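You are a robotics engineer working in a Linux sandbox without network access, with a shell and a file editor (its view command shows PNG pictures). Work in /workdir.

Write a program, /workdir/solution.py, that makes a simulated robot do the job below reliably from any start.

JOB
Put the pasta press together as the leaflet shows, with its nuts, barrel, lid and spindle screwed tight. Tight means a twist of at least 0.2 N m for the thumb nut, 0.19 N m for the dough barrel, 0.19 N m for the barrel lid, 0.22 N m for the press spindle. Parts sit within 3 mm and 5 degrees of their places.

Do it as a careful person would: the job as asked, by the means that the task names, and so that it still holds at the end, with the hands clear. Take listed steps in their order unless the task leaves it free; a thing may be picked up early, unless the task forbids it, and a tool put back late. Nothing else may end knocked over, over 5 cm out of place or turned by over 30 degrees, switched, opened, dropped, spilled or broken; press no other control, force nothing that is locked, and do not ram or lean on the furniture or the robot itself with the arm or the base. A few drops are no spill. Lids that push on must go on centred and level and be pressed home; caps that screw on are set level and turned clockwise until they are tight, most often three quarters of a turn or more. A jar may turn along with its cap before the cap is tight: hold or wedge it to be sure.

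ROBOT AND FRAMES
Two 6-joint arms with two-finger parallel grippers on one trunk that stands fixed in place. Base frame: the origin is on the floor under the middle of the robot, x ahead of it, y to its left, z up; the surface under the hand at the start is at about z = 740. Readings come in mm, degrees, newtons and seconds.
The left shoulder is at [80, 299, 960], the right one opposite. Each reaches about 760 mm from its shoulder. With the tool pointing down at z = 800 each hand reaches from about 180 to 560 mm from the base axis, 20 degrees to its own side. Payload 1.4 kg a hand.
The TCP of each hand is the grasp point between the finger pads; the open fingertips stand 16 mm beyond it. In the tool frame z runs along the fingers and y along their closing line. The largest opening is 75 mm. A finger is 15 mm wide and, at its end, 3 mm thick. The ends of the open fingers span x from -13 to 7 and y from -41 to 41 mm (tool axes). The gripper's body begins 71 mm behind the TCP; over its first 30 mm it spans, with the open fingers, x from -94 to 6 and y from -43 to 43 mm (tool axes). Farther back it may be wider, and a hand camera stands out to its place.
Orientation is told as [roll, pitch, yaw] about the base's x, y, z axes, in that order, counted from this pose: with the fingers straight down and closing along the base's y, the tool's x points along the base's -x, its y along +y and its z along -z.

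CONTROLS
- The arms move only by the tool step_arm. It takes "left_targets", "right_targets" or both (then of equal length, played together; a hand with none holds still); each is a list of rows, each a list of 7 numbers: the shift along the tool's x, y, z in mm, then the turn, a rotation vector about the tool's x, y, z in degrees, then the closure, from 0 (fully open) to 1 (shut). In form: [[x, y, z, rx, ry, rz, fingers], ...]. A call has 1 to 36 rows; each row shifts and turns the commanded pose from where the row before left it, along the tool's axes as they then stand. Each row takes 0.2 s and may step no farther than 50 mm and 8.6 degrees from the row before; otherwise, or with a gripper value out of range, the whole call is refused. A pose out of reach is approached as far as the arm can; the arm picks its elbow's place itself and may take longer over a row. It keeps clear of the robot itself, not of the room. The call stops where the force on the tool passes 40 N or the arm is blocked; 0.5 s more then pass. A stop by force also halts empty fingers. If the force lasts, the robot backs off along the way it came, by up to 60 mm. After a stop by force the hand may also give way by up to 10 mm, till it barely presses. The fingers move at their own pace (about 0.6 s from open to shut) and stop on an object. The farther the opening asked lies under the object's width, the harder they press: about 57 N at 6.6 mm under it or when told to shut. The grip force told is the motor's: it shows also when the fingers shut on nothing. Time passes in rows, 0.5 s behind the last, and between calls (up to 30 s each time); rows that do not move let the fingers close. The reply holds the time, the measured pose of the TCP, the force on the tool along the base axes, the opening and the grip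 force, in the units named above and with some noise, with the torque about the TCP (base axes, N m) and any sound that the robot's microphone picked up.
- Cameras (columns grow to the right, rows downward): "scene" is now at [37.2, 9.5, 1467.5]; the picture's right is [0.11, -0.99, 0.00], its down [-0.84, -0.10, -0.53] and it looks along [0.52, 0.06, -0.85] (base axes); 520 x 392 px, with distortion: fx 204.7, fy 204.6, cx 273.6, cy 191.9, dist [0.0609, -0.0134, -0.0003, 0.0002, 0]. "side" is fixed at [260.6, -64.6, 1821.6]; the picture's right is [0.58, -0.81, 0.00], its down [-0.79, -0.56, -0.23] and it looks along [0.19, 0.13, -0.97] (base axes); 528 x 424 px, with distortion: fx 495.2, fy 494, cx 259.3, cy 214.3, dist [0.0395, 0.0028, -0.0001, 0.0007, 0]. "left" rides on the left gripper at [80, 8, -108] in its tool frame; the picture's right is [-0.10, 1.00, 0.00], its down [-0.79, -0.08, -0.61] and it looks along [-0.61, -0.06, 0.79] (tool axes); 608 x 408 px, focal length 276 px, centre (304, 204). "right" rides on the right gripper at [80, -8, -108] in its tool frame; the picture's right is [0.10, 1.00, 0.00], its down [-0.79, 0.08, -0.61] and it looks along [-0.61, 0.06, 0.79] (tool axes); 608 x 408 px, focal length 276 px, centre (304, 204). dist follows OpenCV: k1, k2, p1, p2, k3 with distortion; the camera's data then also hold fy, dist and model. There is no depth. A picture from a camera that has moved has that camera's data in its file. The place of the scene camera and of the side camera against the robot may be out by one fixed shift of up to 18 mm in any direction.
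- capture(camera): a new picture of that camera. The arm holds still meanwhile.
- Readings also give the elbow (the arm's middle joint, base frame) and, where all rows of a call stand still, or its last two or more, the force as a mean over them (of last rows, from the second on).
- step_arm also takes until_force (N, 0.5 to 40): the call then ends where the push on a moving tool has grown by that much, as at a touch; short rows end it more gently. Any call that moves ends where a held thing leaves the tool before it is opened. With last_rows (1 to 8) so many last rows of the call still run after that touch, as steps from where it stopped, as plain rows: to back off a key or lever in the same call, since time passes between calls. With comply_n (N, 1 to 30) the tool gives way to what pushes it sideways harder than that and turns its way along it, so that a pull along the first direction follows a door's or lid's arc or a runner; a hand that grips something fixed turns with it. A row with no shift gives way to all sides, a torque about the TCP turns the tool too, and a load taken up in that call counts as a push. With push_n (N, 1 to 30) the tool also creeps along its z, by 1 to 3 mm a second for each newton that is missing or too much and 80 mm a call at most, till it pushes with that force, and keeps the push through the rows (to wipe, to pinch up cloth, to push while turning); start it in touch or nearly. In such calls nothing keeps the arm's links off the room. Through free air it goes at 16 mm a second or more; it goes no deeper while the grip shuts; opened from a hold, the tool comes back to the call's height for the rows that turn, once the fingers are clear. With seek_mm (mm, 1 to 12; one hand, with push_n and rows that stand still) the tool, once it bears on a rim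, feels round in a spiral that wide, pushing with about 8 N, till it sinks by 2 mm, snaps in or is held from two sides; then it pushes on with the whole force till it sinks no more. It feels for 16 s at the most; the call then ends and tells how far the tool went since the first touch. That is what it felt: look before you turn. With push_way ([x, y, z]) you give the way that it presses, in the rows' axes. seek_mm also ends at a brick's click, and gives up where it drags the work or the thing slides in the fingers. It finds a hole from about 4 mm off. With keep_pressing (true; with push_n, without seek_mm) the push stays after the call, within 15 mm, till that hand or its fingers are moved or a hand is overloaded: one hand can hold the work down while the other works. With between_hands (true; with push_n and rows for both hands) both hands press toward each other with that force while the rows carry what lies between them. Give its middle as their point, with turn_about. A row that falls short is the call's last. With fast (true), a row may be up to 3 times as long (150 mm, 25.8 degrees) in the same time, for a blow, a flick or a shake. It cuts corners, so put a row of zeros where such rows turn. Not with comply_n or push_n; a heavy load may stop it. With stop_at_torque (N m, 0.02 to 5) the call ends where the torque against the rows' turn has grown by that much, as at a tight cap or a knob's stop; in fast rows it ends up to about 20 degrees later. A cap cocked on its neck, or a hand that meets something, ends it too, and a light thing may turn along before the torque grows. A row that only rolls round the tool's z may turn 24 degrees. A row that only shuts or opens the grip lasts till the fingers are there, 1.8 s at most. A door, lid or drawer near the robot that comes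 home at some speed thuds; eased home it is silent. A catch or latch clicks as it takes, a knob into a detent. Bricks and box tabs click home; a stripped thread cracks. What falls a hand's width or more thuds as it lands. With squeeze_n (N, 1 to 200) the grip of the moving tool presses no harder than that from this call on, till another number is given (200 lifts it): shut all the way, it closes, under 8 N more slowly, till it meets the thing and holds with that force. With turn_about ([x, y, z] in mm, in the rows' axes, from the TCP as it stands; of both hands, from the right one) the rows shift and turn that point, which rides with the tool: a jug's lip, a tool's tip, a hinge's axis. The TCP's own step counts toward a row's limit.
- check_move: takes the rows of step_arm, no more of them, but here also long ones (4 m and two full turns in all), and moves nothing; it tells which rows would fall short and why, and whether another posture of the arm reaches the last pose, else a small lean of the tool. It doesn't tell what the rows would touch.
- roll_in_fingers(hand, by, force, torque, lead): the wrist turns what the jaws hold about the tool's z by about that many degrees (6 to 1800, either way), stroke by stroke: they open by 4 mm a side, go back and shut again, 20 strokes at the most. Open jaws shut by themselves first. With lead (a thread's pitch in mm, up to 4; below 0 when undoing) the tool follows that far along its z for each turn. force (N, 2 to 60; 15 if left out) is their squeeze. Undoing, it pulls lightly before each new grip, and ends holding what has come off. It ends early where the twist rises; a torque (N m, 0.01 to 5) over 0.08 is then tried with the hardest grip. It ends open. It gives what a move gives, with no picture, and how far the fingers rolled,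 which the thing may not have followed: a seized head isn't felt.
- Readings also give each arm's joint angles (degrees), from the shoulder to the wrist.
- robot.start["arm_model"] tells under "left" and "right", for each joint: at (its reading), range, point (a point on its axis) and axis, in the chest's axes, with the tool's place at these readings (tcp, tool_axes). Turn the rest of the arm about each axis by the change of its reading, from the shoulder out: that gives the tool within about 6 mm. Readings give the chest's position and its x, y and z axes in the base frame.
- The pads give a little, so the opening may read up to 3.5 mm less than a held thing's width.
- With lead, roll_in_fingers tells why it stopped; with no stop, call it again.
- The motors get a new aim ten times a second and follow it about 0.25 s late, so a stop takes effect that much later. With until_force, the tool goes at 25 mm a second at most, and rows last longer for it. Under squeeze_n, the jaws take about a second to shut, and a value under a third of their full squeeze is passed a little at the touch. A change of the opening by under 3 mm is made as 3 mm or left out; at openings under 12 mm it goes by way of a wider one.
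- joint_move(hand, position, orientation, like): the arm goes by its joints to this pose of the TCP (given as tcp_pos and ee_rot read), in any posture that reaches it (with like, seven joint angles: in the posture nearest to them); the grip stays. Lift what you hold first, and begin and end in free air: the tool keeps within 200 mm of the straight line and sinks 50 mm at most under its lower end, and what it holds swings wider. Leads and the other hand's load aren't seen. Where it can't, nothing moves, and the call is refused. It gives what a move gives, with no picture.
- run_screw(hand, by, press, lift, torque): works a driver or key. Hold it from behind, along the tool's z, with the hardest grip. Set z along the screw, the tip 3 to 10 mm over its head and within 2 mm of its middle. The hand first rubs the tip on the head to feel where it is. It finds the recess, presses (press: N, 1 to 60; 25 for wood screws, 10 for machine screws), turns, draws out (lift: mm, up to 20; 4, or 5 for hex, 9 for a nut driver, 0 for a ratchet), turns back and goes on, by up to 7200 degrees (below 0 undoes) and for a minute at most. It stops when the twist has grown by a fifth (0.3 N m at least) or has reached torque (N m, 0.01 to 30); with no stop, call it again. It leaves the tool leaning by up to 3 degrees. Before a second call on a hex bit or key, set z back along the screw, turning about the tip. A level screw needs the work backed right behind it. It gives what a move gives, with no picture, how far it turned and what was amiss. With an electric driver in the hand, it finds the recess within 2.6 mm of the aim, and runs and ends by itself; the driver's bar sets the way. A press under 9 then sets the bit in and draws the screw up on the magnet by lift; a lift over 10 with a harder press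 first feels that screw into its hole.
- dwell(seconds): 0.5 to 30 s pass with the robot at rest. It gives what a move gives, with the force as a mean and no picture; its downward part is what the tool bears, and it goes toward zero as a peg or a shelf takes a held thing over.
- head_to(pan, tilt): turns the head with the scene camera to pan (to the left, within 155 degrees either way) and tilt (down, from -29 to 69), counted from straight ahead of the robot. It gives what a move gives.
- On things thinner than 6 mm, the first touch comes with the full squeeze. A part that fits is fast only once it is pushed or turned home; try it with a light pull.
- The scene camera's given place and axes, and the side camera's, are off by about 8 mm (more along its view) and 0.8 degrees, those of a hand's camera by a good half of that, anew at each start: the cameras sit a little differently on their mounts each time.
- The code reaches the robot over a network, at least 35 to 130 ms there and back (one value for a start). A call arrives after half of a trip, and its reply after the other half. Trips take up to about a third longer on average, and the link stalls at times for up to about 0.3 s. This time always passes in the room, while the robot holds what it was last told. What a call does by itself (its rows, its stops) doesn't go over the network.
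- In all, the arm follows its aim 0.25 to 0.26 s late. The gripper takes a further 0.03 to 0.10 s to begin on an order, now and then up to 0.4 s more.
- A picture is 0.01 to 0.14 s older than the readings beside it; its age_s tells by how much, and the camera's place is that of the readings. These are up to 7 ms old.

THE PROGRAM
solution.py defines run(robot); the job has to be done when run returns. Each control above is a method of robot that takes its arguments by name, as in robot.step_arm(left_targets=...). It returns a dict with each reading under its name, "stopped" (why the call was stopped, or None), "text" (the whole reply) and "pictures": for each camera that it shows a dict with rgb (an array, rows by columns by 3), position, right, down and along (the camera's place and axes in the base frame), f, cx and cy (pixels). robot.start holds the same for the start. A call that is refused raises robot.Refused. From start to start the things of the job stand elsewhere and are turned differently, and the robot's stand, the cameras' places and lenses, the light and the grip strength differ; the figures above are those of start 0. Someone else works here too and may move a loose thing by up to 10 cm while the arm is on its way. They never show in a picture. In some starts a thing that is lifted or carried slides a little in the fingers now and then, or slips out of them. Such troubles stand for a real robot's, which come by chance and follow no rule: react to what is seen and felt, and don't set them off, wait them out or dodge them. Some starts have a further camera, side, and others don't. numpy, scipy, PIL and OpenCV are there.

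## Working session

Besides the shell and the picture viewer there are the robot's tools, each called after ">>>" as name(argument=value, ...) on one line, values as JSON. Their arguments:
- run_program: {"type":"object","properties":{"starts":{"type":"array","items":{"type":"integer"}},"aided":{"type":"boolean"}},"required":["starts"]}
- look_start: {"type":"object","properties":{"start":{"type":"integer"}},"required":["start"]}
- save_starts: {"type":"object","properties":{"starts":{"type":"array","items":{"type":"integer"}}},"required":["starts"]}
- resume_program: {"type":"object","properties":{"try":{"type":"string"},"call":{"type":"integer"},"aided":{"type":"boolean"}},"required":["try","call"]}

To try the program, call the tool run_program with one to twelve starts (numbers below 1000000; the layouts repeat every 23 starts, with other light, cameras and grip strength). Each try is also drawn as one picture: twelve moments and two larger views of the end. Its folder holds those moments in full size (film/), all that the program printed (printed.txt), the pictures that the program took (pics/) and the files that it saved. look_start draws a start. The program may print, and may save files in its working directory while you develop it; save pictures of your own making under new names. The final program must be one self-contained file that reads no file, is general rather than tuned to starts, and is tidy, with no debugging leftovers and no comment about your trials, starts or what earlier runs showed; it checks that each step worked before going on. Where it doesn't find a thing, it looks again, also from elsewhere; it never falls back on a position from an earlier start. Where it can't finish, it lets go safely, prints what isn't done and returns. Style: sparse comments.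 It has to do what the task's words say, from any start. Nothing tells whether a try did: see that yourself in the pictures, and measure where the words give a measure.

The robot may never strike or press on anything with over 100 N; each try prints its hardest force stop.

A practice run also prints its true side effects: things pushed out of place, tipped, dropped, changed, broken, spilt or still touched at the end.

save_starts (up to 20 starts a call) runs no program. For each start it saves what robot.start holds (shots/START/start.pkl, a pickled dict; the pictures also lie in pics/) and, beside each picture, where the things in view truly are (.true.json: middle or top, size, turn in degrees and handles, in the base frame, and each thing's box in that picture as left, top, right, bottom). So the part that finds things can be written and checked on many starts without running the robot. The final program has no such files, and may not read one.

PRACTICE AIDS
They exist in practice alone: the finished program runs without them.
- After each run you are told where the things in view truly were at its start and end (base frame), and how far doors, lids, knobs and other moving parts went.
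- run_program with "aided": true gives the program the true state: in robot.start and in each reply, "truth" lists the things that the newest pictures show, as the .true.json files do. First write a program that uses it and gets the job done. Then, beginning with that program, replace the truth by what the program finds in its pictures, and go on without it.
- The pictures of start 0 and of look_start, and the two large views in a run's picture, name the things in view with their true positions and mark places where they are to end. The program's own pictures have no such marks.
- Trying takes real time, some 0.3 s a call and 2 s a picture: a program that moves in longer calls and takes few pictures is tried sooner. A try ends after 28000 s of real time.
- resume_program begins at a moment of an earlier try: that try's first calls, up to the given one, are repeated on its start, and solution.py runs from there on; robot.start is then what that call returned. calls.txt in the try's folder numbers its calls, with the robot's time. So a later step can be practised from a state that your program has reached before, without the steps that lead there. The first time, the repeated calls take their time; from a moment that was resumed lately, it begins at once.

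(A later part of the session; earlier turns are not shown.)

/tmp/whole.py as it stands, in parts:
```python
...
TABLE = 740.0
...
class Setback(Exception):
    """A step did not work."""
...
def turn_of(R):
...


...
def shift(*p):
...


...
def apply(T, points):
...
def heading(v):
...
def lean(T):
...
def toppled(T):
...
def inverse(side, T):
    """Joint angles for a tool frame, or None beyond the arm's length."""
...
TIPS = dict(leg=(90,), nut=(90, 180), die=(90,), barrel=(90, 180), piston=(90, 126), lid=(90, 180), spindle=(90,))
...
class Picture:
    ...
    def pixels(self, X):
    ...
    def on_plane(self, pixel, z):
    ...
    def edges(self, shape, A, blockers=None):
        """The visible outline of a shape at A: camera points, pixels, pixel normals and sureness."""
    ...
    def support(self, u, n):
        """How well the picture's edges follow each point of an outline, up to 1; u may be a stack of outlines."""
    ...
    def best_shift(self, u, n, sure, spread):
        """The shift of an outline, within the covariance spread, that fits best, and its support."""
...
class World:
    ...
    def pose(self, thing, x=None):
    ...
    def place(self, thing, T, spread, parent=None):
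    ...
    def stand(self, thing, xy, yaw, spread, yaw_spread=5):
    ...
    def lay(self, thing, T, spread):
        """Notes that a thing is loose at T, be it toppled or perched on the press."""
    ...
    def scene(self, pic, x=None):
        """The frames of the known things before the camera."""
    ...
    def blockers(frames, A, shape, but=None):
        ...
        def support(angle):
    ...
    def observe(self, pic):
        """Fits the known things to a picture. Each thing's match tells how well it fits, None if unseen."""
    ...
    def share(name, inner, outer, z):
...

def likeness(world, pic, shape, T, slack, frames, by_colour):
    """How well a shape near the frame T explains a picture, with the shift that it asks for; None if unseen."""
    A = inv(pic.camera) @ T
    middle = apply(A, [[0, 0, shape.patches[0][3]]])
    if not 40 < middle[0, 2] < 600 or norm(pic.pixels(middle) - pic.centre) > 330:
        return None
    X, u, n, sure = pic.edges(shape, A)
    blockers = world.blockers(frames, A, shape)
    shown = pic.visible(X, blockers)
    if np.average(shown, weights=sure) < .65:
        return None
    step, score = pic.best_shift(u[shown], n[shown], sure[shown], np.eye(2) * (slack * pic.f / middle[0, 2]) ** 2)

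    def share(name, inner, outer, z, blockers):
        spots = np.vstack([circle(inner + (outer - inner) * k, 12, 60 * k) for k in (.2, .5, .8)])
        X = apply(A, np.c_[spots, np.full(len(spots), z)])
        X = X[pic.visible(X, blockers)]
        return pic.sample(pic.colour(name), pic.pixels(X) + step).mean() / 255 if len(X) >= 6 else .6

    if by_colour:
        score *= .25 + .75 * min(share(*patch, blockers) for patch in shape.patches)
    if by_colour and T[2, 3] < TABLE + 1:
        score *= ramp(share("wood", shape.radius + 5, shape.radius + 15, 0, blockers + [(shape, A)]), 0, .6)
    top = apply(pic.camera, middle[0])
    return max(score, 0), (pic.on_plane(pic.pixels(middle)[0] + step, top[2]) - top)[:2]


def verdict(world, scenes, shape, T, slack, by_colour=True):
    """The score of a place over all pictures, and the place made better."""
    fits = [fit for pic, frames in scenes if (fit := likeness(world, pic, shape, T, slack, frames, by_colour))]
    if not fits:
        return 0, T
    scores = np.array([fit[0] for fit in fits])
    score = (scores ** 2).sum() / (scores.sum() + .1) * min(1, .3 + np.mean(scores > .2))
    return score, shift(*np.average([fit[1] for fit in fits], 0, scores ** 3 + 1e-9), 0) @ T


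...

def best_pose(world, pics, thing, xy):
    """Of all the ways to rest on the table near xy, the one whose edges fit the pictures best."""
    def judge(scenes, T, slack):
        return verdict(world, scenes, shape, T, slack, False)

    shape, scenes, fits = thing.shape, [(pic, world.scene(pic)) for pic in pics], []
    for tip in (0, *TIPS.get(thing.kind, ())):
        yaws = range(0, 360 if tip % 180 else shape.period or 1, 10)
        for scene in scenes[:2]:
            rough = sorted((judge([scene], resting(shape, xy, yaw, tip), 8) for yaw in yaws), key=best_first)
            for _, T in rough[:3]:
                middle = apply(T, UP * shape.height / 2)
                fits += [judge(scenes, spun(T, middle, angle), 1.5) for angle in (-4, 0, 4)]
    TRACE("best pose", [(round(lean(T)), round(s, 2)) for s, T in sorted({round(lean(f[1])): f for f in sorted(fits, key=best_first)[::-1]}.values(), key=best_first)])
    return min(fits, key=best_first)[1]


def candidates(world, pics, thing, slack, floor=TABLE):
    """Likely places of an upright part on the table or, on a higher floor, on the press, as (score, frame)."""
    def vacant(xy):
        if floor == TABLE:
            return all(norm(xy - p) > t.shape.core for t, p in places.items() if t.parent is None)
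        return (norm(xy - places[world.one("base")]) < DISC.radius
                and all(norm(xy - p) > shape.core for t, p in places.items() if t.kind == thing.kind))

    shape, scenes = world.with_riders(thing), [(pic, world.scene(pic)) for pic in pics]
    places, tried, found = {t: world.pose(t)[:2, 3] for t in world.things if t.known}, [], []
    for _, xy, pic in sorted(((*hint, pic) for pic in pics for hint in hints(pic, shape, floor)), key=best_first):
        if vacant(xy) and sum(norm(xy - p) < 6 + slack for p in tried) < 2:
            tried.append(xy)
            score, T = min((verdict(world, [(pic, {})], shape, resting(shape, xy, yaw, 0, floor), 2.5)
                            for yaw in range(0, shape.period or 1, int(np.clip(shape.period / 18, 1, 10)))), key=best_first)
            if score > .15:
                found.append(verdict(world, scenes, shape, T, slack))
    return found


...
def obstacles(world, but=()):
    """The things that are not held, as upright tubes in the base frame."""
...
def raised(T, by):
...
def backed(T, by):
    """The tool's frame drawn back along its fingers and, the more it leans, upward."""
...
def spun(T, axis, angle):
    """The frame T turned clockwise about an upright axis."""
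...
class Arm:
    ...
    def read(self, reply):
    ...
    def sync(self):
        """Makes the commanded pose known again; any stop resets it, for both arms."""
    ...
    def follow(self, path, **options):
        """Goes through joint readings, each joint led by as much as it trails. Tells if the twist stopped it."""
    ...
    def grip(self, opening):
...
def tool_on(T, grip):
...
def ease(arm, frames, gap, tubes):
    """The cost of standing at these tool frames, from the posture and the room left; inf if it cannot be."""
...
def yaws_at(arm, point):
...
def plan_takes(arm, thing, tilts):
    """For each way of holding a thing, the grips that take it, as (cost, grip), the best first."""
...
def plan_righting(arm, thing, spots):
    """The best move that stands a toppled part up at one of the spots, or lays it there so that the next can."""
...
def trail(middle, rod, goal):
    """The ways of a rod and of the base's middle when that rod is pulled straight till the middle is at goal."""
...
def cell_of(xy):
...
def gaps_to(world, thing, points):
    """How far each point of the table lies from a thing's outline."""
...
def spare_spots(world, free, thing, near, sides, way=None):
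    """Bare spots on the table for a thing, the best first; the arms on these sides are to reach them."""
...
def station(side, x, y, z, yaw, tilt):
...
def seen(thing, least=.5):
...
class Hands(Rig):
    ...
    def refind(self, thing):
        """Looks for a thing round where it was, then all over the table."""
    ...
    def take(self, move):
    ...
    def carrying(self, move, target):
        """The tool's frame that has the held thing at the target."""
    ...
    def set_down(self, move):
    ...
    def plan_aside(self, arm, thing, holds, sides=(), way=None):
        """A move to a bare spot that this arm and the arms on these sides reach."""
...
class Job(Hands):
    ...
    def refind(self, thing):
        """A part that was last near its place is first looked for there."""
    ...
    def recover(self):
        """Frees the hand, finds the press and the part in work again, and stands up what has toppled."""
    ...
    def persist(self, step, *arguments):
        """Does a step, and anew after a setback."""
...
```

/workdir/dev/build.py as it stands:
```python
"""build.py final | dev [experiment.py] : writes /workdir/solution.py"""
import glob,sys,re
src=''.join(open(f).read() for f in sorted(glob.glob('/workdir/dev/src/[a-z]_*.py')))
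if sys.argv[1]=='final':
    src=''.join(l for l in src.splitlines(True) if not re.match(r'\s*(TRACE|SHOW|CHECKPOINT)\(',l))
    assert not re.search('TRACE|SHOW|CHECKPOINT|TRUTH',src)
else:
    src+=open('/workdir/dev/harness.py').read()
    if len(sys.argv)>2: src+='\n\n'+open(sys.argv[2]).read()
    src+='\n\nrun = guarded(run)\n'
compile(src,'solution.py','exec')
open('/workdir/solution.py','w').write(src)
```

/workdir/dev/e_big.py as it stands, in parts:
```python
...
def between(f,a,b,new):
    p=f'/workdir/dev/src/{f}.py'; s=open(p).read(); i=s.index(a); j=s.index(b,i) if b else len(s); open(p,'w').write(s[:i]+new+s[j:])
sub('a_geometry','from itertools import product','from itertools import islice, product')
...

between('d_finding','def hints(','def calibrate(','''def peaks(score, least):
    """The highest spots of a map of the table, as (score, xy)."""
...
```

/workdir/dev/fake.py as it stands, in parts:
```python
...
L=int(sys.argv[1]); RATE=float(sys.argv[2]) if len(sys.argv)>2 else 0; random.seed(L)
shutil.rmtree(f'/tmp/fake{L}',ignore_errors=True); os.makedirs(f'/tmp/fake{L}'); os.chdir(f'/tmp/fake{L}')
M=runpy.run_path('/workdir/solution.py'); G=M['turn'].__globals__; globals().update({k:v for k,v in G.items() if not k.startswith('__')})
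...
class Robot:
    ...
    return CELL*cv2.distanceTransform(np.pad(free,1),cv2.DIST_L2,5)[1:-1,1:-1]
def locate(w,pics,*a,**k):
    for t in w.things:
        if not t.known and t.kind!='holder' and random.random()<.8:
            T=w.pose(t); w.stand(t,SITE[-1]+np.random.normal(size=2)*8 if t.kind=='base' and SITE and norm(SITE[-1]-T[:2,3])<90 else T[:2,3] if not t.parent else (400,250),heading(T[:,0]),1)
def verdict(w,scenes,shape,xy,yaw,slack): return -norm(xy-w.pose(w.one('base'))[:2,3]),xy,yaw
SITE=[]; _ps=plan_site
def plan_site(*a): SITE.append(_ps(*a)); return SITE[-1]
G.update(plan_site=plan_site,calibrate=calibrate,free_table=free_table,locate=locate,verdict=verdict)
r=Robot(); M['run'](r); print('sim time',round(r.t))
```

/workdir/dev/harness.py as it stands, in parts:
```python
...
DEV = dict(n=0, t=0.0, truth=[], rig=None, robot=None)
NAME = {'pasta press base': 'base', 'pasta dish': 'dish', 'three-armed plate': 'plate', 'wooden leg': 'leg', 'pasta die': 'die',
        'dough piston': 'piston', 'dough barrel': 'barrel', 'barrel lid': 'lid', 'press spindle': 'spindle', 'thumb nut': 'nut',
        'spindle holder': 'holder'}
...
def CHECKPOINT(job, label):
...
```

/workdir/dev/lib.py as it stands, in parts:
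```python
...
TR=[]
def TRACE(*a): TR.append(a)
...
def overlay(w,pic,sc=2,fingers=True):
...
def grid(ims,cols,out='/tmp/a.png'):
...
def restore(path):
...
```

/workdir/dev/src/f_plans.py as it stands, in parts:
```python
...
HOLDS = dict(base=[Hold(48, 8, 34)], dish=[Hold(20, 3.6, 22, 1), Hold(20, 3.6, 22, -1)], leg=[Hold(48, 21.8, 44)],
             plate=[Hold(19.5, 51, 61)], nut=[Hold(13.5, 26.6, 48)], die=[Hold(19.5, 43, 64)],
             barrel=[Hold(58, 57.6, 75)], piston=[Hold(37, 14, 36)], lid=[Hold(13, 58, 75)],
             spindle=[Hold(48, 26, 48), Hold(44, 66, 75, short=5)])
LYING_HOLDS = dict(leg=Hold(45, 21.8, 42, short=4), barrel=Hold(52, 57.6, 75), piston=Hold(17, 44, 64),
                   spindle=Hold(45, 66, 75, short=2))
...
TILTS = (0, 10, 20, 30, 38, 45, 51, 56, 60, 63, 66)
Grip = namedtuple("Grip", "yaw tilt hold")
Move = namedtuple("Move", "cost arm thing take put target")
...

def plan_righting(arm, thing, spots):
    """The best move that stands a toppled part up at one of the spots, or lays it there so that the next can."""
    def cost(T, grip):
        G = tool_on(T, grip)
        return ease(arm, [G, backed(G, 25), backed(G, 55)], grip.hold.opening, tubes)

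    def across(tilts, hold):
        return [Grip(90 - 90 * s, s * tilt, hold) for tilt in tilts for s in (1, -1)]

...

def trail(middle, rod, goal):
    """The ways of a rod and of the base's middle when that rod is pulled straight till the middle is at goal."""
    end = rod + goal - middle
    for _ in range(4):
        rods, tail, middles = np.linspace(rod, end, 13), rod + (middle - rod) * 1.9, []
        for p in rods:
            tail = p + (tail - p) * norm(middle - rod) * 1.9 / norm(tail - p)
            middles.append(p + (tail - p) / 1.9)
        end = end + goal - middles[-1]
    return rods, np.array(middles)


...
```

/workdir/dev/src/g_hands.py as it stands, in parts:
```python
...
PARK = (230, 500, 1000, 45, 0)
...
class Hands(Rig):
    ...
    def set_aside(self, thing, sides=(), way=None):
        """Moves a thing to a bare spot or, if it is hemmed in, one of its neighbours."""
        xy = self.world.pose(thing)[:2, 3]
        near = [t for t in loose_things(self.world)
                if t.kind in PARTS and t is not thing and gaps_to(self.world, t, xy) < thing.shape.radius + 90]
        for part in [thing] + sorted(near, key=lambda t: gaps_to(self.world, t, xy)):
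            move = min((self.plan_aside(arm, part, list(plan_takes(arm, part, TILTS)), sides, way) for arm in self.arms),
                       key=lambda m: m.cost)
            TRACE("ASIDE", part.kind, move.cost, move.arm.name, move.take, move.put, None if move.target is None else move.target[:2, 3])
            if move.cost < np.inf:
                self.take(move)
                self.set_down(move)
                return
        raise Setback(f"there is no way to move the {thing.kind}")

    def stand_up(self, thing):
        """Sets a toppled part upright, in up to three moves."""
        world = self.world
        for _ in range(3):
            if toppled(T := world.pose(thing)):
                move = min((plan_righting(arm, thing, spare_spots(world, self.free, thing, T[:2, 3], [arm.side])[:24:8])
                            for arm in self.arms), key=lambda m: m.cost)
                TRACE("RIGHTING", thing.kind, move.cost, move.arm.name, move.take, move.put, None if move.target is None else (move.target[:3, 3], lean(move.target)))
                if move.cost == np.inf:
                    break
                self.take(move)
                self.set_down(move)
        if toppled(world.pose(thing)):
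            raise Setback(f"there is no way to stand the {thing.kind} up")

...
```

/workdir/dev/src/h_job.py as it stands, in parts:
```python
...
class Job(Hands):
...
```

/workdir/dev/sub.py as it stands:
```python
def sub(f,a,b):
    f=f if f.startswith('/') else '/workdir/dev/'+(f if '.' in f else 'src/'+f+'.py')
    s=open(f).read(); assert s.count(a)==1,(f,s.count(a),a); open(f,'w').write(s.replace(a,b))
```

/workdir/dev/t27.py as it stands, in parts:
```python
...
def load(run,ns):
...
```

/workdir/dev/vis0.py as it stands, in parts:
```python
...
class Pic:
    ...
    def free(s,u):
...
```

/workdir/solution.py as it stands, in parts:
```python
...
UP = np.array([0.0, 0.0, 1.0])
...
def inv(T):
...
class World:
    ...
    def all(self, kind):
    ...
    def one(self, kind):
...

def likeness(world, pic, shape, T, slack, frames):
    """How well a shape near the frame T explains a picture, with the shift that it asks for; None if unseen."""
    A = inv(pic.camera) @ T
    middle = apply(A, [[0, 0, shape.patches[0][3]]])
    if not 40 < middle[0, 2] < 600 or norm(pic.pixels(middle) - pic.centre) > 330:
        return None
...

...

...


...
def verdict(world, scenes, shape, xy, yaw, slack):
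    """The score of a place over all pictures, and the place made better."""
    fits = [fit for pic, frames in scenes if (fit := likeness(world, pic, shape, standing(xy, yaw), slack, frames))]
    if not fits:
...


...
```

View /tmp/a.png

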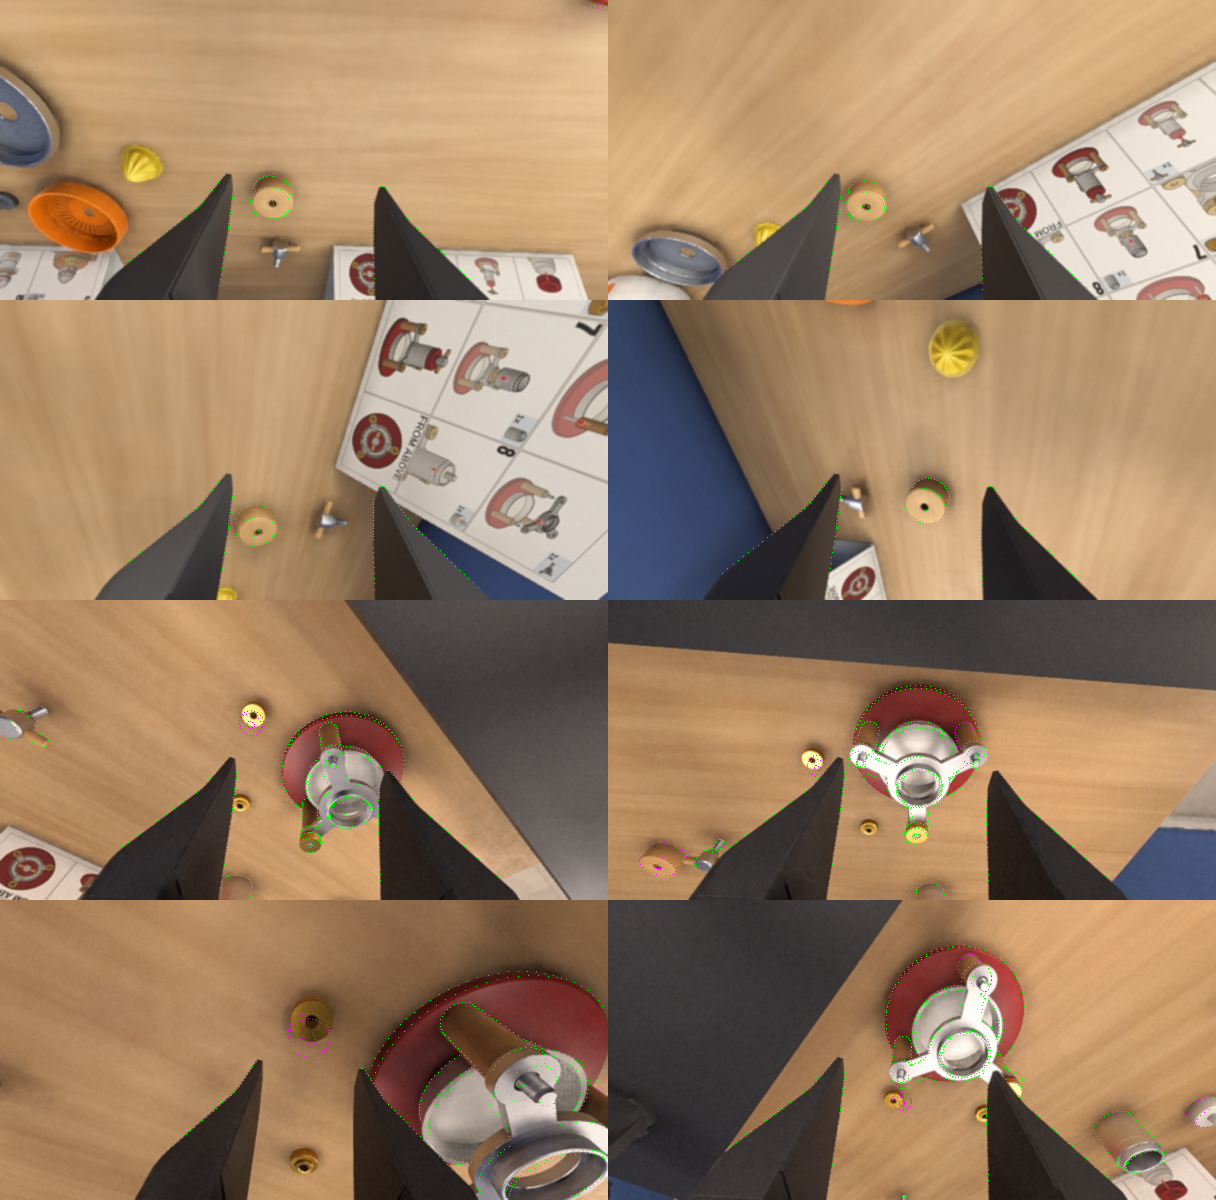

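```bash
cd /workdir/dev; cat > t28.py <<'E'
from t27 import *
ims=[]
for run,ns,kind,xy in [('035_start63',[730,732,736],'spindle',(724,-364)),('035_start52',[1182,1180,1178],'nut',(428,-104)),('035_start52',[1192,1194,1190],'nut',(306,-176))]:
    job,w,pics=load(run,ns); xy=np.array(xy,float); t=min(w.all(kind),key=lambda t:norm(w.pose(t)[:2,3]-xy)); t.known=False; t0=time.time(); TR.clear()
    T=best_pose(w,pics,t,xy); print(TR, round(time.time()-t0,1)); w.lay(t,T,2.5); m=[]
    for p in pics*2: w.observe(p); m.append(t.match)
    T=w.pose(t); print(np.array(m,float),apply(T,UP*t.shape.height/2),lean(T),heading(T[:,2]),[(u['centre'],u['tilt'],u['yaw']) for u in job.truth if NAME.get(u['name'])==kind])
    for p in pics:
        w.observe(p); u=np.int32(p.pixels(apply(inv(p.camera),apply(T,UP*t.shape.height/2)))*4); im=np.pad(overlay(w,p,4,False),((160,160),(160,160),(0,0))); ims.append(im[u[1]:u[1]+320,u[0]:u[0]+320])
grid(ims,3)
E
python t28.py
```

```text
[('best pose', [(90, 0.4), (0, 0.22)])] 0.5
[0.75 0.74 0.72 0.86 0.73 0.74] [ 736.29 -362.1   752.54] 90.20978345441382 170.49741324685996 [([732.0, -364.0, 753.0], 90, 80.0)]
[('best pose', [(0, 0.65), (180, 0.6), (90, 0.39)])] 0.4
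[0.85 0.63 0.9  0.82 0.63 0.87] [ 431.63 -108.03  746.9 ] 0.00039020818273474434 16.622031612753833 [([305.0, -175.0, 747.0], 0, 76.0), ([428.0, -105.0, 747.0], 180, -162.0), ([352.0, -35.0, 829.0], 0, -46.0)]
[('best pose', [(0, 0.57), (180, 0.42), (90, 0.26)])] 0.8
[0.92 0.91 0.97 0.92 0.91 0.97] [ 312.08 -175.71  747.01] 0.0019751259394119487 54.97210478846495 [([305.0, -175.0, 747.0], 0, 76.0), ([428.0, -105.0, 747.0], 180, -162.0), ([352.0, -35.0, 829.0], 0, -46.0)]
```

View /tmp/a.png

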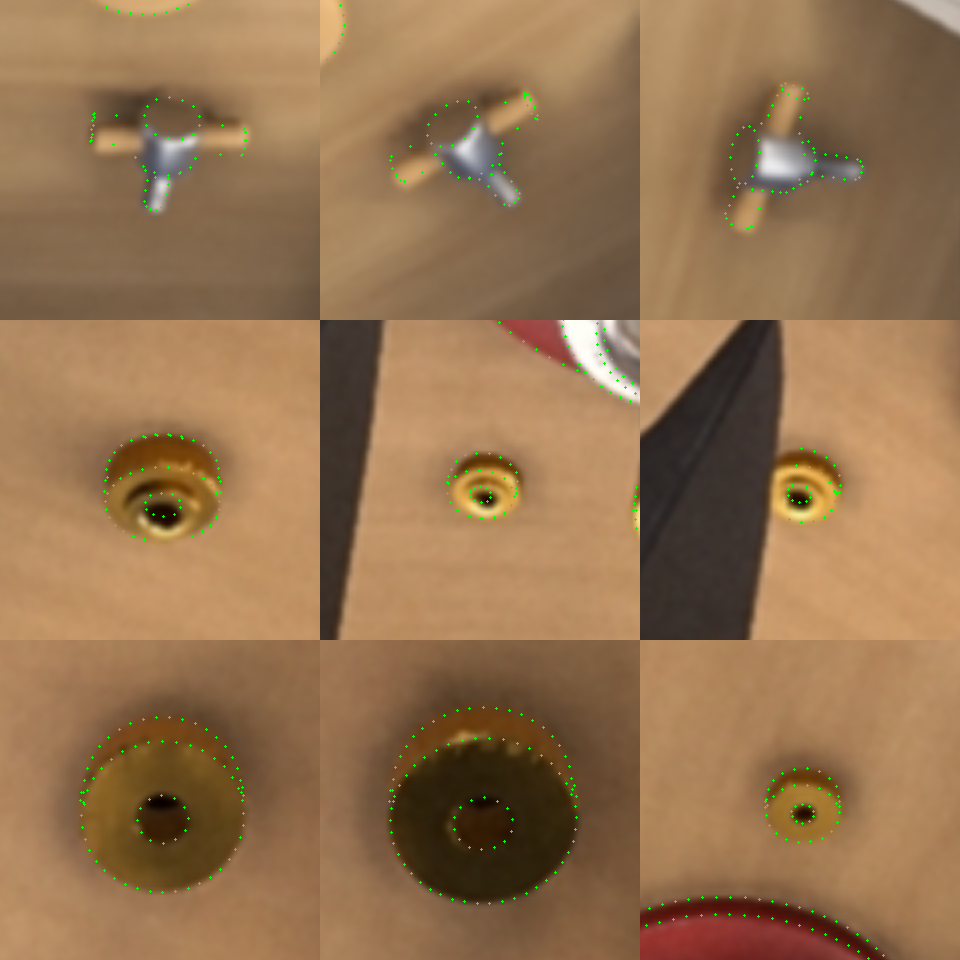

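```bash
cd /workdir/dev; cat > e.py <<'E'
from sub import sub
def between(f,a,b,new):
    p=f'/workdir/dev/src/{f}.py'; s=open(p).read(); i=s.index(a); j=s.index(b,i) if b else len(s); open(p,'w').write(s[:i]+new+s[j:])
D='d_finding'
sub(D,'def likeness(world, pic, shape, T, slack, frames, by_colour):','def likeness(world, pic, shape, T, slack, frames):')
sub(D,'''    if by_colour:
        score *= .25 + .75 * min(share(*patch, blockers) for patch in shape.patches)
    if by_colour and T[2, 3] < TABLE + 1:
''','''    score *= .25 + .75 * min(share(*patch, blockers) for patch in shape.patches)
    if T[2, 3] < TABLE + 1:
''')
sub(D,'def verdict(world, scenes, shape, T, slack, by_colour=True):','def verdict(world, scenes, shape, T, slack):')
sub(D,'slack, frames, by_colour))]','slack, frames))]')
between(D,'def best_pose(','def candidates(','''def best_pose(world, pics, thing, xy):
    """Of all the ways to rest on the table near xy, the one that explains most edges in the pictures."""
    def judge(pic, T, slack):
        A = inv(pic.camera) @ T
        X, u, n, sure = pic.edges(shape, A, world.blockers(scenes[pic], A, shape))
        if len(u) < 8:
            return 0, T
        step, _ = pic.best_shift(u, n, sure, np.eye(2) * (slack * pic.f / A[2, 3]) ** 2)
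        there, here = (pic.on_plane(u.mean(0) + k * step, apply(pic.camera, X.mean(0))[2]) for k in (1, 0))
        return (pic.support(u + step, n) - .3 * sure).sum(), shift(*there - here) @ T

    shape, scenes, poses = thing.shape, {pic: world.scene(pic) for pic in pics}, []
    for tip, pic in product((0, *TIPS.get(thing.kind, ())), pics):
        yaws = range(0, 360 if tip % 180 else shape.period or 1, 10)
        for _, T in sorted((judge(pic, resting(shape, xy, yaw, tip), 8) for yaw in yaws), key=best_first)[:3]:
            poses += [spun(T, apply(T, UP * shape.height / 2), angle) for angle in (-4, 0, 4)]
    TRACE("best pose", sorted({k: round(s) for s, k in sorted((sum(judge(pic, T, 1.5)[0] for pic in pics), round(lean(T))) for T in poses)}.items()))
    return max(poses, key=lambda T: sum(judge(pic, T, 1.5)[0] for pic in pics))


''')
E
python e.py; python t28.py; cat > t29.py <<'E'
from lib import *
job,d=restore(sorted(glob.glob('/workdir/runs/035_start50/ck_*.pkl'))[8]); w=job.world
print([(t.kind,w.pose(t)[:2,3].round(),t.fitted) for t in w.things if t.known and t.kind in('base','dish','spindle')])
rng=np.random.default_rng(0)
for kind,tips in TIPS.items():
  for tip in tips:
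    out=[]; t0=time.time()
    for i in range(6):
        t=w.all(kind)[-1]; save=(w.x.copy(),t.axes.copy(),t.parent); t.known=False
        while True:
            xy=np.array([rng.uniform(230,600),rng.uniform(-500,500)])
            if job.free[cell_of(xy)]>50 and min(gaps_to(w,u,xy) for u in w.things if u.known)>60: break
        w.lay(t,resting(t.shape,xy,rng.uniform(0,360),tip),1); s=''
        for k in range(3):
            T=w.pose(t)
            if not toppled(T): break
            m=min((plan_righting(a,t,spare_spots(w,job.free,t,T[:2,3],[a.side])[:24:8]) for a in job.arms),key=lambda m:m.cost)
            if m.cost==np.inf: s+=f' INF@{xy.round()}'; break
            s+=f' {m.cost:.1f}/{m.take.tilt}'
            L=inv(tool_on(T,m.take))@T; w.place(t,L,np.zeros(6),m.arm.side); G=job.carrying(m,m.target); 
            err=inv(G)@tool_on(m.target,m.put)
            if norm(err[:3,3])>4 or norm(turn_of(err[:3,:3]))>3: s+=f'!{err[:3,3].round()}{turn_of(err[:3,:3]).round()}'
            w.lay(t,G@L,1)
        out.append(s); w.x,t.axes,t.parent=save
    print(kind,tip,' |'.join(out),round((time.time()-t0)/6,1),'s')
E
python t29.py
```

```text
[('best pose', [(0, -1), (90, 20)])] 0.9
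[0.74 0.75 0.71 0.85 0.75 0.74] [ 736.38 -362.1   752.59] 90.4146332482812 170.21837574629214 [([732.0, -364.0, 753.0], 90, 80.0)]
[('best pose', [(0, 46), (90, 11), (180, 51)])] 0.7
[0.92 0.97 0.99 0.9  0.97 0.99] [ 434.68 -106.25  746.68] 177.63370413496762 -44.49473512637207 [([305.0, -175.0, 747.0], 0, 76.0), ([428.0, -105.0, 747.0], 180, -162.0), ([352.0, -35.0, 829.0], 0, -46.0)]
[('best pose', [(0, 56), (90, 0), (180, 35)])] 1.2
[0.92 0.87 0.99 0.93 0.87 0.99] [ 312.05 -175.73  747.03] 0.0019821377107985478 60.14562316083446 [([305.0, -175.0, 747.0], 0, 76.0), ([428.0, -105.0, 747.0], 180, -162.0), ([352.0, -35.0, 829.0], 0, -46.0)]
[('base', array([294.,  28.]), False), ('dish', array([294.,  28.]), True), ('spindle', array([ 449., -153.]), False)]
leg 90  1.5/60 | 1.6/-45 | 1.8/-51 | 0.7/56 | 0.8/60 | 0.6/45 0.2 s
nut 90  5.6/90 1.4/51 | 5.5/90 5.8/90 6.1/80 | 5.4/-110 1.6/-45 | 5.5/-90 5.4/-80 1.7/-45 | 5.6/-90 5.4/-90 2.9/-45 | 3.3/-45 1.0 s
nut 180  9.1/-135 5.8/-90 1.2/-38 | 8.2/-135 2.9/51 | 7.7/142 5.6/90 5.8/90 | 8.2/-135 2.9/51 | 9.1/-135 3.2/-45 | 9.3/142 5.8/-90 1.2/-38 1.5 s
die 90  5.2/-100 1.1/-45 | 2.5/51 | 6.2/120 4.0/56 | 1.4/51 | 1.6/51 | 5.5/-100 4.7/-45 0.6 s
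barrel 90  1.2/45 | 0.5/-33 | 5.5/90 0.6/60 | 0.8/51 | 1.5/60 | 0.5/45 0.5 s
barrel 180  6.8/-135 2.0/-60 | 6.1/-125 1.2/56 | 6.3/-135 1.2/51 | 6.1/-125 1.1/51 | 6.3/-125 1.3/60 | 6.6/-135 1.9/-60 1.2 s
piston 90  5.7/90 0.7/51 | 0.5/51 | 6.2/120 0.7/-38 | 5.3/90 1.5/51 | 0.8/-38 | 1.7/-45 0.7 s
piston 126  5.4/-110 1.2/-45 | INF@[529. -11.] | 5.6/-100 5.0/-90 1.1/-45 | 5.2/-100 1.1/-45 | 6.2/-130 1.0/51 | 5.0/-90 0.7/-38 0.9 s
lid 90  5.6/-100 0.7/-45 | 1.5/45 | 0.8/-45 | 5.4/-60 5.0/-80 0.7/-45 | 5.5/90 5.5/-100 5.0/-90 | 0.9/-38 0.9 s
lid 180  8.3/142 2.5/51 | 8.8/142 4.7/51 | 7.2/142 2.6/51 | 8.6/142 5.4/-90 0.7/-45 | 8.5/142 2.0/51 | 8.0/142 1.7/51 1.2 s
spindle 90  5.5/90 1.5/60 | 1.0/45 | 5.0/-100 1.3/-56 | 5.0/-100 1.1/-56 | 5.0/-80 1.1/-56 | 5.7/90 0.4/60 0.7 s
```

```bash
cd /workdir/dev; cat > e.py <<'E'
from sub import sub
def between(f,a,b,new):
    p=f'/workdir/dev/src/{f}.py'; s=open(p).read(); i=s.index(a); j=s.index(b,i) if b else len(s); open(p,'w').write(s[:i]+new+s[j:])
between('f_plans','def plan_righting(','def trail(','''def cheapest(moves):
    return min(moves, key=lambda move: move.cost)


def plan_righting(arm, thing, spots):
    """The best move that stands a toppled part up at one of the spots, or lays it there so that the next can."""
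    def cost(T, grip):
        G = tool_on(T, grip)
        return ease(arm, [G, backed(G, 25), backed(G, 55)], grip.hold.opening, tubes)

    def across(tilts, hold):
        return [Grip(90 - 90 * s, s * tilt, hold) for tilt in tilts for s in (1, -1)]

    def standing(take, target):
        puts = [take._replace(yaw=yaw + 180 * (take.tilt < 0)) for yaw in yaws_at(arm, target[:3, 3])[2:-2]]
        return cheapest(Move(cost(target, put), arm, thing, take, put, target) for put in puts)

    def raising(T):
        return cheapest(end._replace(cost=end.cost + (end.cost < np.inf and cost(T, end.take))) for end in ends)

    shape, T, tubes = thing.shape, arm.world.pose(thing), obstacles(arm.world, [thing])
    hold = LYING_HOLDS.get(thing.kind, HOLDS[thing.kind][0])
    ends = [cheapest(standing(take, resting(shape, spot)) for spot in spots) for take in across(TILTS[3:9], hold)]
    best = raising(T)
    if lean(T) > 155:
        puts = across((125, 135, 142), hold._replace(pinch=shape.height - hold.pinch + 1.5))
        takes = [min((cost(T, take := put._replace(yaw=yaw)), take, put) for yaw in range(0, 360, 15)) for put in puts]
    else:
        takes = [(cost(T, grip), grip, grip) for grip in across(range(40, 150, 10), hold)]
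    for spot, yaw in product(spots[:2], range(0, 360, 20)) if min(takes)[0] + 4 < best.cost else ():
        target = resting(shape, spot, yaw, 90)
        then = 4 + raising(target).cost
        best = cheapest([best] + [Move(first + then + cost(target, put), arm, thing, take, put, target)
                                  for first, take, put in takes if first + then < best.cost])
    return best


''')
sub('g_hands','''            move = min((self.plan_aside(arm, part, list(plan_takes(arm, part, TILTS)), sides, way) for arm in self.arms),
                       key=lambda m: m.cost)
''','''            move = cheapest(self.plan_aside(arm, part, list(plan_takes(arm, part, TILTS)), sides, way) for arm in self.arms)
''')
sub('g_hands','''                move = min((plan_righting(arm, thing, spare_spots(world, self.free, thing, T[:2, 3], [arm.side])[:24:8])
                            for arm in self.arms), key=lambda m: m.cost)
''','''                spots = {arm: spare_spots(world, self.free, thing, T[:2, 3], [arm.side])[:24:8] for arm in self.arms}
                move = cheapest(plan_righting(arm, thing, spots[arm]) for arm in self.arms)
''')
E
python e.py; python t29.py
```

```text
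[('base', array([294.,  28.]), False), ('dish', array([294.,  28.]), True), ('spindle', array([ 449., -153.]), False)]
leg 90  1.5/60 | 1.9/-45 | 2.0/-56 | 0.7/56 | 0.8/60 | 0.6/45 1.3 s
nut 90  5.8/90 1.2/51 | 5.2/80 1.0/51 | 5.6/-90 1.1/51 | 5.8/-90 1.0/45 | 5.9/-100 1.2/45 | 3.5/-45 2.5 s
nut 180  INF@[510.  -3.] | 9.3/142 2.1/51 | 8.4/135 1.2/51 | 9.4/-135 2.9/51 | 10.5/-135 3.5/-45 | INF@[429. -57.] 2.6 s
die 90  5.5/-100 1.4/-45 | 2.5/51 | 6.0/110 0.9/51 | 1.4/51 | 1.6/51 | 6.0/-100 1.4/-45 2.2 s
barrel 90  1.2/45 | 1.0/-38 | 4.5/90 0.6/60 | 0.8/51 | 1.5/60 | 0.5/45 1.8 s
barrel 180  7.2/-135 2.2/-56 | 5.2/-125 1.4/60 | 6.0/-135 1.2/51 | 5.3/-125 0.5/56 | 5.7/-125 1.3/60 | 7.0/-135 2.3/-56 4.4 s
piston 90  4.9/90 0.7/51 | 0.5/51 | 5.8/120 0.6/45 | 5.4/80 0.5/45 | 1.0/-38 | 2.0/-45 2.7 s
piston 126  5.2/-110 1.0/51 | INF@[529. -11.] | 5.7/-110 0.8/45 | 5.2/-110 0.7/45 | 5.7/-130 0.7/45 | 4.9/-90 0.9/-38 3.3 s
lid 90  5.7/-100 1.1/-45 | 1.5/45 | 1.2/-45 | 5.9/-60 1.4/-38 | 5.8/90 1.8/51 | 1.3/-38 2.6 s
lid 180  9.5/142 2.5/51 | 9.7/-135 1.7/51 | 7.9/142 2.6/51 | INF@[575. 184.] | 9.1/142 2.0/51 | 8.9/142 1.7/51 3.6 s
spindle 90  4.7/90 1.2/51 | 1.0/45 | 5.2/-100 1.2/-51 | 5.5/-100 1.3/-56 | 5.4/-80 1.4/-56 | 5.5/90 0.6/56 3.6 s
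```

```bash
cd /workdir/dev; cat > e.py <<'E'
from sub import sub
sub('f_plans','''    best = raising(T)
    if lean(T) > 155:
        puts = across((125, 135, 142), hold._replace(pinch=shape.height - hold.pinch + 1.5))
        takes = [min((cost(T, take := put._replace(yaw=yaw)), take, put) for yaw in range(0, 360, 15)) for put in puts]
    else:
        takes = [(cost(T, grip), grip, grip) for grip in across(range(40, 150, 10), hold)]
''','''    if lean(T) > 155:
        hold = hold._replace(pinch=shape.height - hold.pinch + 1.5)
        takes = [min((cost(T, take := put._replace(yaw=yaw)), take, put) for yaw in range(0, 360, 15))
                 for put in across((125, 135, 142), hold)]
        best = cheapest(Move(20 + cost(T, grip) + cost(target, grip), arm, thing, grip, grip, target)
                        for grip in (Grip(yaw, 172, hold) for yaw in range(0, 360, 20))
                        for target in (resting(shape, spot, 0, 180) for spot in spots))
    else:
        takes, best = [(cost(T, grip), grip, grip) for grip in across(range(40, 150, 10), hold)], raising(T)
''')
sub('f_plans','''"""The best move that stands a toppled part up at one of the spots, or lays it there so that the next can."""''',
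'''"""The best move that stands a toppled part up at one of the spots, or leaves it there so that later moves can."""''')
sub('g_hands','''        """Sets a toppled part upright, in up to three moves."""
        world = self.world
        for _ in range(3):''','''        """Sets a toppled part upright, in several moves if need be."""
        world = self.world
        for _ in range(4):''')
E
python e.py; sed -i 's/for kind,tips in TIPS.items():/for kind,tips in dict(nut=(180,),lid=(180,)).items():/' t29.py; python t29.py; ls exp | tail -3
cat > exp/x40.py <<'E'
CASES = [("leg", 90), ("nut", 90), ("nut", 180), ("die", 90), ("die", 180), ("barrel", 90), ("barrel", 180), ("piston", 90),
         ("lid", 90), ("lid", 180), ("spindle", 90), ("piston", 180)]


def ALL(kind):
    return [(t["centre"], t["tilt"], round(t["yaw"])) for t in DEV["truth"] if NAME.get(t["name"]) == kind]


def run(robot):
    kind, tip = CASES[(int(os.getcwd().split("start")[-1]) - 92) % 12]
    job = Job(robot)
    world = job.world
    DEV["cap"] = 620
    for arm in job.arms:
        arm.sync()
        arm.follow([inverse(arm.side, station(arm.side, *PARK))])
    job.persist(job.find_all)
    CHECKPOINT(job, "surveyed")
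    TRACE("CASE", kind, tip)

    def cost(arm, thing, T, grip):
        G = tool_on(T, grip)
        return ease(arm, [G, backed(G, 25), backed(G, 55)], grip.hold.opening, obstacles(world, [thing]))

    def topple():
        moves = []
        for arm, thing in product(job.arms, world.all(kind)):
            spots = spare_spots(world, job.free, thing, world.pose(thing)[:2, 3], [arm.side])[:24:12]
            for takes in list(plan_takes(arm, thing, (30, 45)))[kind == "spindle"::1 + (kind == "spindle")]:
                first, take = takes[0]
                for spot, yaw in product(spots, range(0, 360, 30)) if first < np.inf else ():
                    target, put = raised(resting(thing.shape, spot, yaw, 90), 2 if tip == 180 else 14), take._replace(yaw=0)
                    moves.append(Move(first + cost(arm, thing, target, put), arm, thing, take, put, target))
        move = cheapest(moves)
        TRACE("TOPPLE", move.cost, move.take, move.target[:3, 3])
        job.take(move)
        try:
            job.set_down(move)
        except Setback as s:
            TRACE("toppling", s)
        return move.thing

    def invert(thing):
        moves, T = [], world.pose(thing)
        hold = HOLDS[kind][0]
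        hold = hold._replace(pinch=max(thing.shape.height - hold.pinch + 1.5, 2))
        for arm, tilt, s in product(job.arms, (125, 135, 145), (1, -1)):
            take = Grip(90 - 90 * s, s * tilt, hold)
            first = cost(arm, thing, T, take)
            for spot, yaw in product(spare_spots(world, job.free, thing, T[:2, 3], [arm.side])[:24:12], range(0, 360, 20)) if first < np.inf else ():
                target, put = raised(resting(thing.shape, spot, 0, 180), 3), take._replace(yaw=yaw)
                moves.append(Move(first + cost(arm, thing, target, put), arm, thing, take, put, target))
        move = cheapest(moves) if moves else None
        TRACE("INVERT", move and (move.cost, move.take, move.target[:3, 3]))
        if move and move.cost < np.inf:
            job.take(move)
            try:
                job.set_down(move)
            except Setback as s:
                TRACE("inverting", s)

    for attempt in range(3):
        try:
            if attempt:
                job.recover()
            thing = topple()
            break
        except Setback as s:
            TRACE("SETBACK", s)
    TRACE("LIES", ALL(kind))
    try:
        if tip == 180:
            if not seen(thing):
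                Hands.refind(job, thing)
            invert(thing)
    except Setback as s:
        TRACE("SETBACK", s)
    TRACE("LIES", ALL(kind))
    CHECKPOINT(job, "toppled")
    world.x[thing.slot][:2] += [25, -30]
    job.busy, first = thing, [True]

    def step():
        if first:
            first.pop()
            raise Setback("test")
    try:
        job.persist(step)
    finally:
        TRACE("RESULT", kind, tip, world.pose(thing)[:3, 3], lean(world.pose(thing)), ALL(kind))
        print(kind, tip, ALL(kind))
E
cat > /tmp/p.py <<'E'
s=open('/workdir/dev/fake.py').read()
s=s[:s.index('def locate(')]+'''def locate(w,pics,*a,**k):
    for t in w.things:
        if not t.known and t.kind!='holder' and random.random()<.8:
            T=w.pose(t); w.stand(t,SITE[-1]+np.random.normal(size=2)*8 if t.kind=='base' and SITE and norm(SITE[-1]-T[:2,3])<90 else T[:2,3] if not t.parent else (400,250),heading(T[:,0]),1)
def candidates(w,pics,t,slack,floor=TABLE):
    T=w.pose(t); xy=T[:2,3] if T[2,3]<TABLE+40 and gaps_to(w,w.one('base'),T[:2,3])>40 else spare_spots(w,JOB[0].free,t,T[:2,3],[1])[0]
    return [(.6,resting(t.shape,xy))]*(floor==TABLE and random.random()<.8)
def best_pose(w,pics,t,xy): return resting(t.shape,xy,random.random()*360,random.choice((0,0,*TIPS.get(t.kind,()))))
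SITE=[]; _ps=plan_site
def plan_site(*a): SITE.append(_ps(*a)); return SITE[-1]
G.update(plan_site=plan_site,calibrate=calibrate,free_table=free_table,locate=locate,candidates=candidates,best_pose=best_pose,unexplained=lambda *a:[])
r=Robot(); M['run'](r); print('sim time',round(r.t))
'''
s=s.replace("shutil.rmtree(f'/tmp/fake{L}',ignore_errors=True); os.makedirs(f'/tmp/fake{L}'); os.chdir(f'/tmp/fake{L}')","D=f'/tmp/fake_start{92+L}'; shutil.rmtree(D,ignore_errors=True); os.makedirs(D); os.chdir(D)")
open('/workdir/dev/fake.py','w').write(s)
E
python /tmp/p.py; python build.py dev; (python fake.py 3 .03 > /tmp/o1 2>&1 &); python fake.py 0; sleep 15; cat /tmp/o1; tail -5 /tmp/fake_start9[25]/out.txt
```

```text
[('base', array([294.,  28.]), False), ('dish', array([294.,  28.]), True), ('spindle', array([ 449., -153.]), False)]
nut 180  8.1/142 1.9/51 | 22.0/172 10.0/135 2.4/51 | INF@[549.  41.] | 7.5/142 1.3/51 | 20.4/172 11.2/-135 4.4/51 | 21.2/172 20.0/172 20.0/172 5.3 s
lid 180  20.2/172 9.4/142 3.4/51 | 20.8/172 10.3/135 2.5/51 | 8.0/142 1.5/51 | 7.9/142 2.1/51 | 10.5/135 3.5/51 | 9.4/-135 2.0/51 4.7 s
x7.py
x8.py
x9.py
Setback: the leg does not go in
The pasta press is put together.
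sim time 1035tail: option used in invalid context -- 5
```

```bash
cd /workdir/dev; cat /tmp/o1; grep -n "peck\|then\|SETBACK" /tmp/fake_start92/out.txt | head -24 | cut -c1-160; grep "SETBACK\|RIGHTING\|Error\|line " /tmp/fake_start95/out.txt | cut -c1-130 | head -50
```

```text
129:204s #178 peck dish (0, 0) [-0.16  5.31 -6.76] lean 1.38 [ 0.    1.15 -0.24  0.13 -0.22  0.02]
160:228s #201 peck leg (0, 0) [-1.49  1.6  -7.04] lean 1.46 [ 0.    1.21 -0.18  0.    0.   -0.  ]
161:230s #202 then [ -4.04   4.64 -18.75]
170:234s #207 peck leg (0, 0) [-1.58  1.7  -7.01] lean 1.54 [ 0.    1.21 -0.18  0.    0.   -0.  ]
171:235s #208 then [ -4.12   4.74 -18.72]
209:264s #242 peck leg [2. 0.] [-1.44  0.04 -7.01] lean 1.28 [ 0.    1.21 -0.18  0.    0.   -0.  ]
210:266s #243 then [ -3.98   3.08 -18.73]
245:301s #273 peck leg (0, 0) [-1.28 -2.94 -7.16] lean 1.71 [ 0.    1.06 -0.18  0.   -0.    0.  ]
246:303s #274 then [ -3.31  -7.01 -18.87]
255:307s #279 peck leg (0, 0) [-1.02 -2.46 -7.1 ] lean 1.77 [ 0.    1.06 -0.18  0.   -0.    0.  ]
256:309s #280 then [ -3.04  -6.51 -18.81]
294:337s #314 peck leg [2. 0.] [-1.07 -1.04 -7.11] lean 1.39 [-0.    1.06 -0.18  0.   -0.    0.  ]
295:339s #315 then [ -3.1   -5.08 -18.83]
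328:377s #343 peck leg (0, 0) [-2.56  1.25 -7.36] lean 1.95 [ 0.    0.64 -0.19 -0.06  0.   -0.  ]
329:379s #344 then [ -6.57   4.41 -19.06]
338:383s #349 peck leg (0, 0) [-2.32  2.09 -7.34] lean 2.07 [ 0.    0.64 -0.19 -0.06  0.   -0.  ]
339:385s #350 then [ -6.33   5.25 -19.03]
348:389s #355 peck leg [2. 0.] [-0.46  1.65 -7.37] lean 1.84 [ 0.    0.65 -0.19 -0.06  0.   -0.  ]
349:391s #356 then [ -4.45   4.8  -19.07]
358:395s #361 peck leg [-2.  0.] [-4.87  1.73 -7.33] lean 2.32 [-0.    0.64 -0.19 -0.06  0.   -0.  ]
359:396s #362 then [ -8.91   4.91 -19.02]
370:402s #369 peck leg [1.   1.73] [-1.56  3.53 -7.37] lean 1.96 [-0.    0.64 -0.19 -0.06  0.   -0.  ]
371:404s #370 then [ -5.6    6.67 -19.07]
409:432s #404 peck leg [-1.   -1.73] [-1.96  1.8  -7.38] lean 1.7 [-0.    0.64 -0.19 -0.06  0.   -0.  ]
139s #111 SETBACK the piston is not where it was
157s #125 RIGHTING piston 5.29 right Grip(yaw=180, tilt=-100, hold=Hold(pinch=17, width=44, opening=64, wall=0, short=0)) Grip(yaw
174s #142 RIGHTING piston 0.73 right Grip(yaw=0, tilt=51, hold=Hold(pinch=17, width=44, opening=64, wall=0, short=0)) Grip(yaw=24.
208s #170 SETBACK the piston is not where it was
230s #184 RIGHTING piston 1.04 right Grip(yaw=180, tilt=-38, hold=Hold(pinch=17, width=44, opening=64, wall=0, short=0)) Grip(yaw=
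278s #224 SETBACK the base is not where it was
435s #374 SETBACK the leg does not go in
471s #396 RIGHTING leg 2.01 left Grip(yaw=0, tilt=60, hold=Hold(pinch=45, width=21.8, opening=42, wall=0, short=4)) Grip(yaw=2.198
614s #532 SETBACK the leg slipped out
649s #551 SETBACK the leg is not where it was
676s #565 RIGHTING leg 2.03 right Grip(yaw=180, tilt=-56, hold=Hold(pinch=45, width=21.8, opening=42, wall=0, short=4)) Grip(yaw=9
764s #648 SETBACK the leg does not go in
863s #736 SETBACK the leg does not go in
866s #738 SETBACK the leg slipped out
891s #754 RIGHTING leg 1.93 left Grip(yaw=180, tilt=-60, hold=Hold(pinch=45, width=21.8, opening=42, wall=0, short=4)) Grip(yaw=81
993s #829 SETBACK the leg slipped out
1207s #999 SETBACK the plate slipped out
```

```bash
cd /workdir/dev; pkill -f fake.py; python - <<'E'
from sub import sub
sub('h_job','return norm(off) < 6 and height','return norm(off) < 12 and height')
E
python build.py dev; (python fake.py 3 .02 > /tmp/o1 2>&1 &); python build.py dev exp/x40.py; for i in 2 10 11; do python fake.py $i; grep "SETBACK\|RIGHTING\|Error\|line \|TOPPLE\|INVERT\|RESULT" /tmp/fake_start$((92+i))/out.txt | cut -c1-130 | head -20; done; cat /tmp/o1
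```

```text
Setback: test
nut 180 []
sim time 156
62s #47 TOPPLE 2.89 Grip(yaw=0.09226365537661606, tilt=45, hold=Hold(pinch=13.5, width=26.6, opening=48, wall=0, short=0)) [ 398.5
86s #64 INVERT None
86s #64 SETBACK test
111s #78 RIGHTING nut 5.64 right Grip(yaw=180, tilt=-90, hold=Hold(pinch=13.5, width=26.6, opening=48, wall=0, short=0)) Grip(yaw=
133s #95 RIGHTING nut 1.11 right Grip(yaw=0, tilt=51, hold=Hold(pinch=13.5, width=26.6, opening=48, wall=0, short=0)) Grip(yaw=-26
156s #112 RESULT nut 180 [ 423.24 -484.16  740.  ] 0.0 []
CRASH 
  File "/workdir/solution.py", line 1317, in cheapest
    return min(moves, key=lambda move: move.cost)
ValueError: min() iterable argument is empty

sim time 62
  File "/workdir/solution.py", line 2276, in run
  File "/workdir/solution.py", line 2350, in run
  File "/workdir/solution.py", line 2318, in topple
  File "/workdir/solution.py", line 1317, in cheapest
ValueError: min() iterable argument is empty
Setback: test
piston 180 []
sim time 167
62s #47 TOPPLE 4.08 Grip(yaw=-42.93706450660807, tilt=45, hold=Hold(pinch=37, width=14, opening=36, wall=0, short=0)) [272.55  29.
86s #66 INVERT None
86s #66 SETBACK test
124s #84 RIGHTING piston 5.32 left Grip(yaw=0, tilt=110, hold=Hold(pinch=17, width=44, opening=64, wall=0, short=0)) Grip(yaw=0, t
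147s #108 RIGHTING piston 0.98 left Grip(yaw=0, tilt=51, hold=Hold(pinch=17, width=44, opening=64, wall=0, short=0)) Grip(yaw=-53.
167s #125 RESULT piston 180 [332.57  56.69 740.  ] 0.0 []
Setback: test
die 90 []
sim time 173
```

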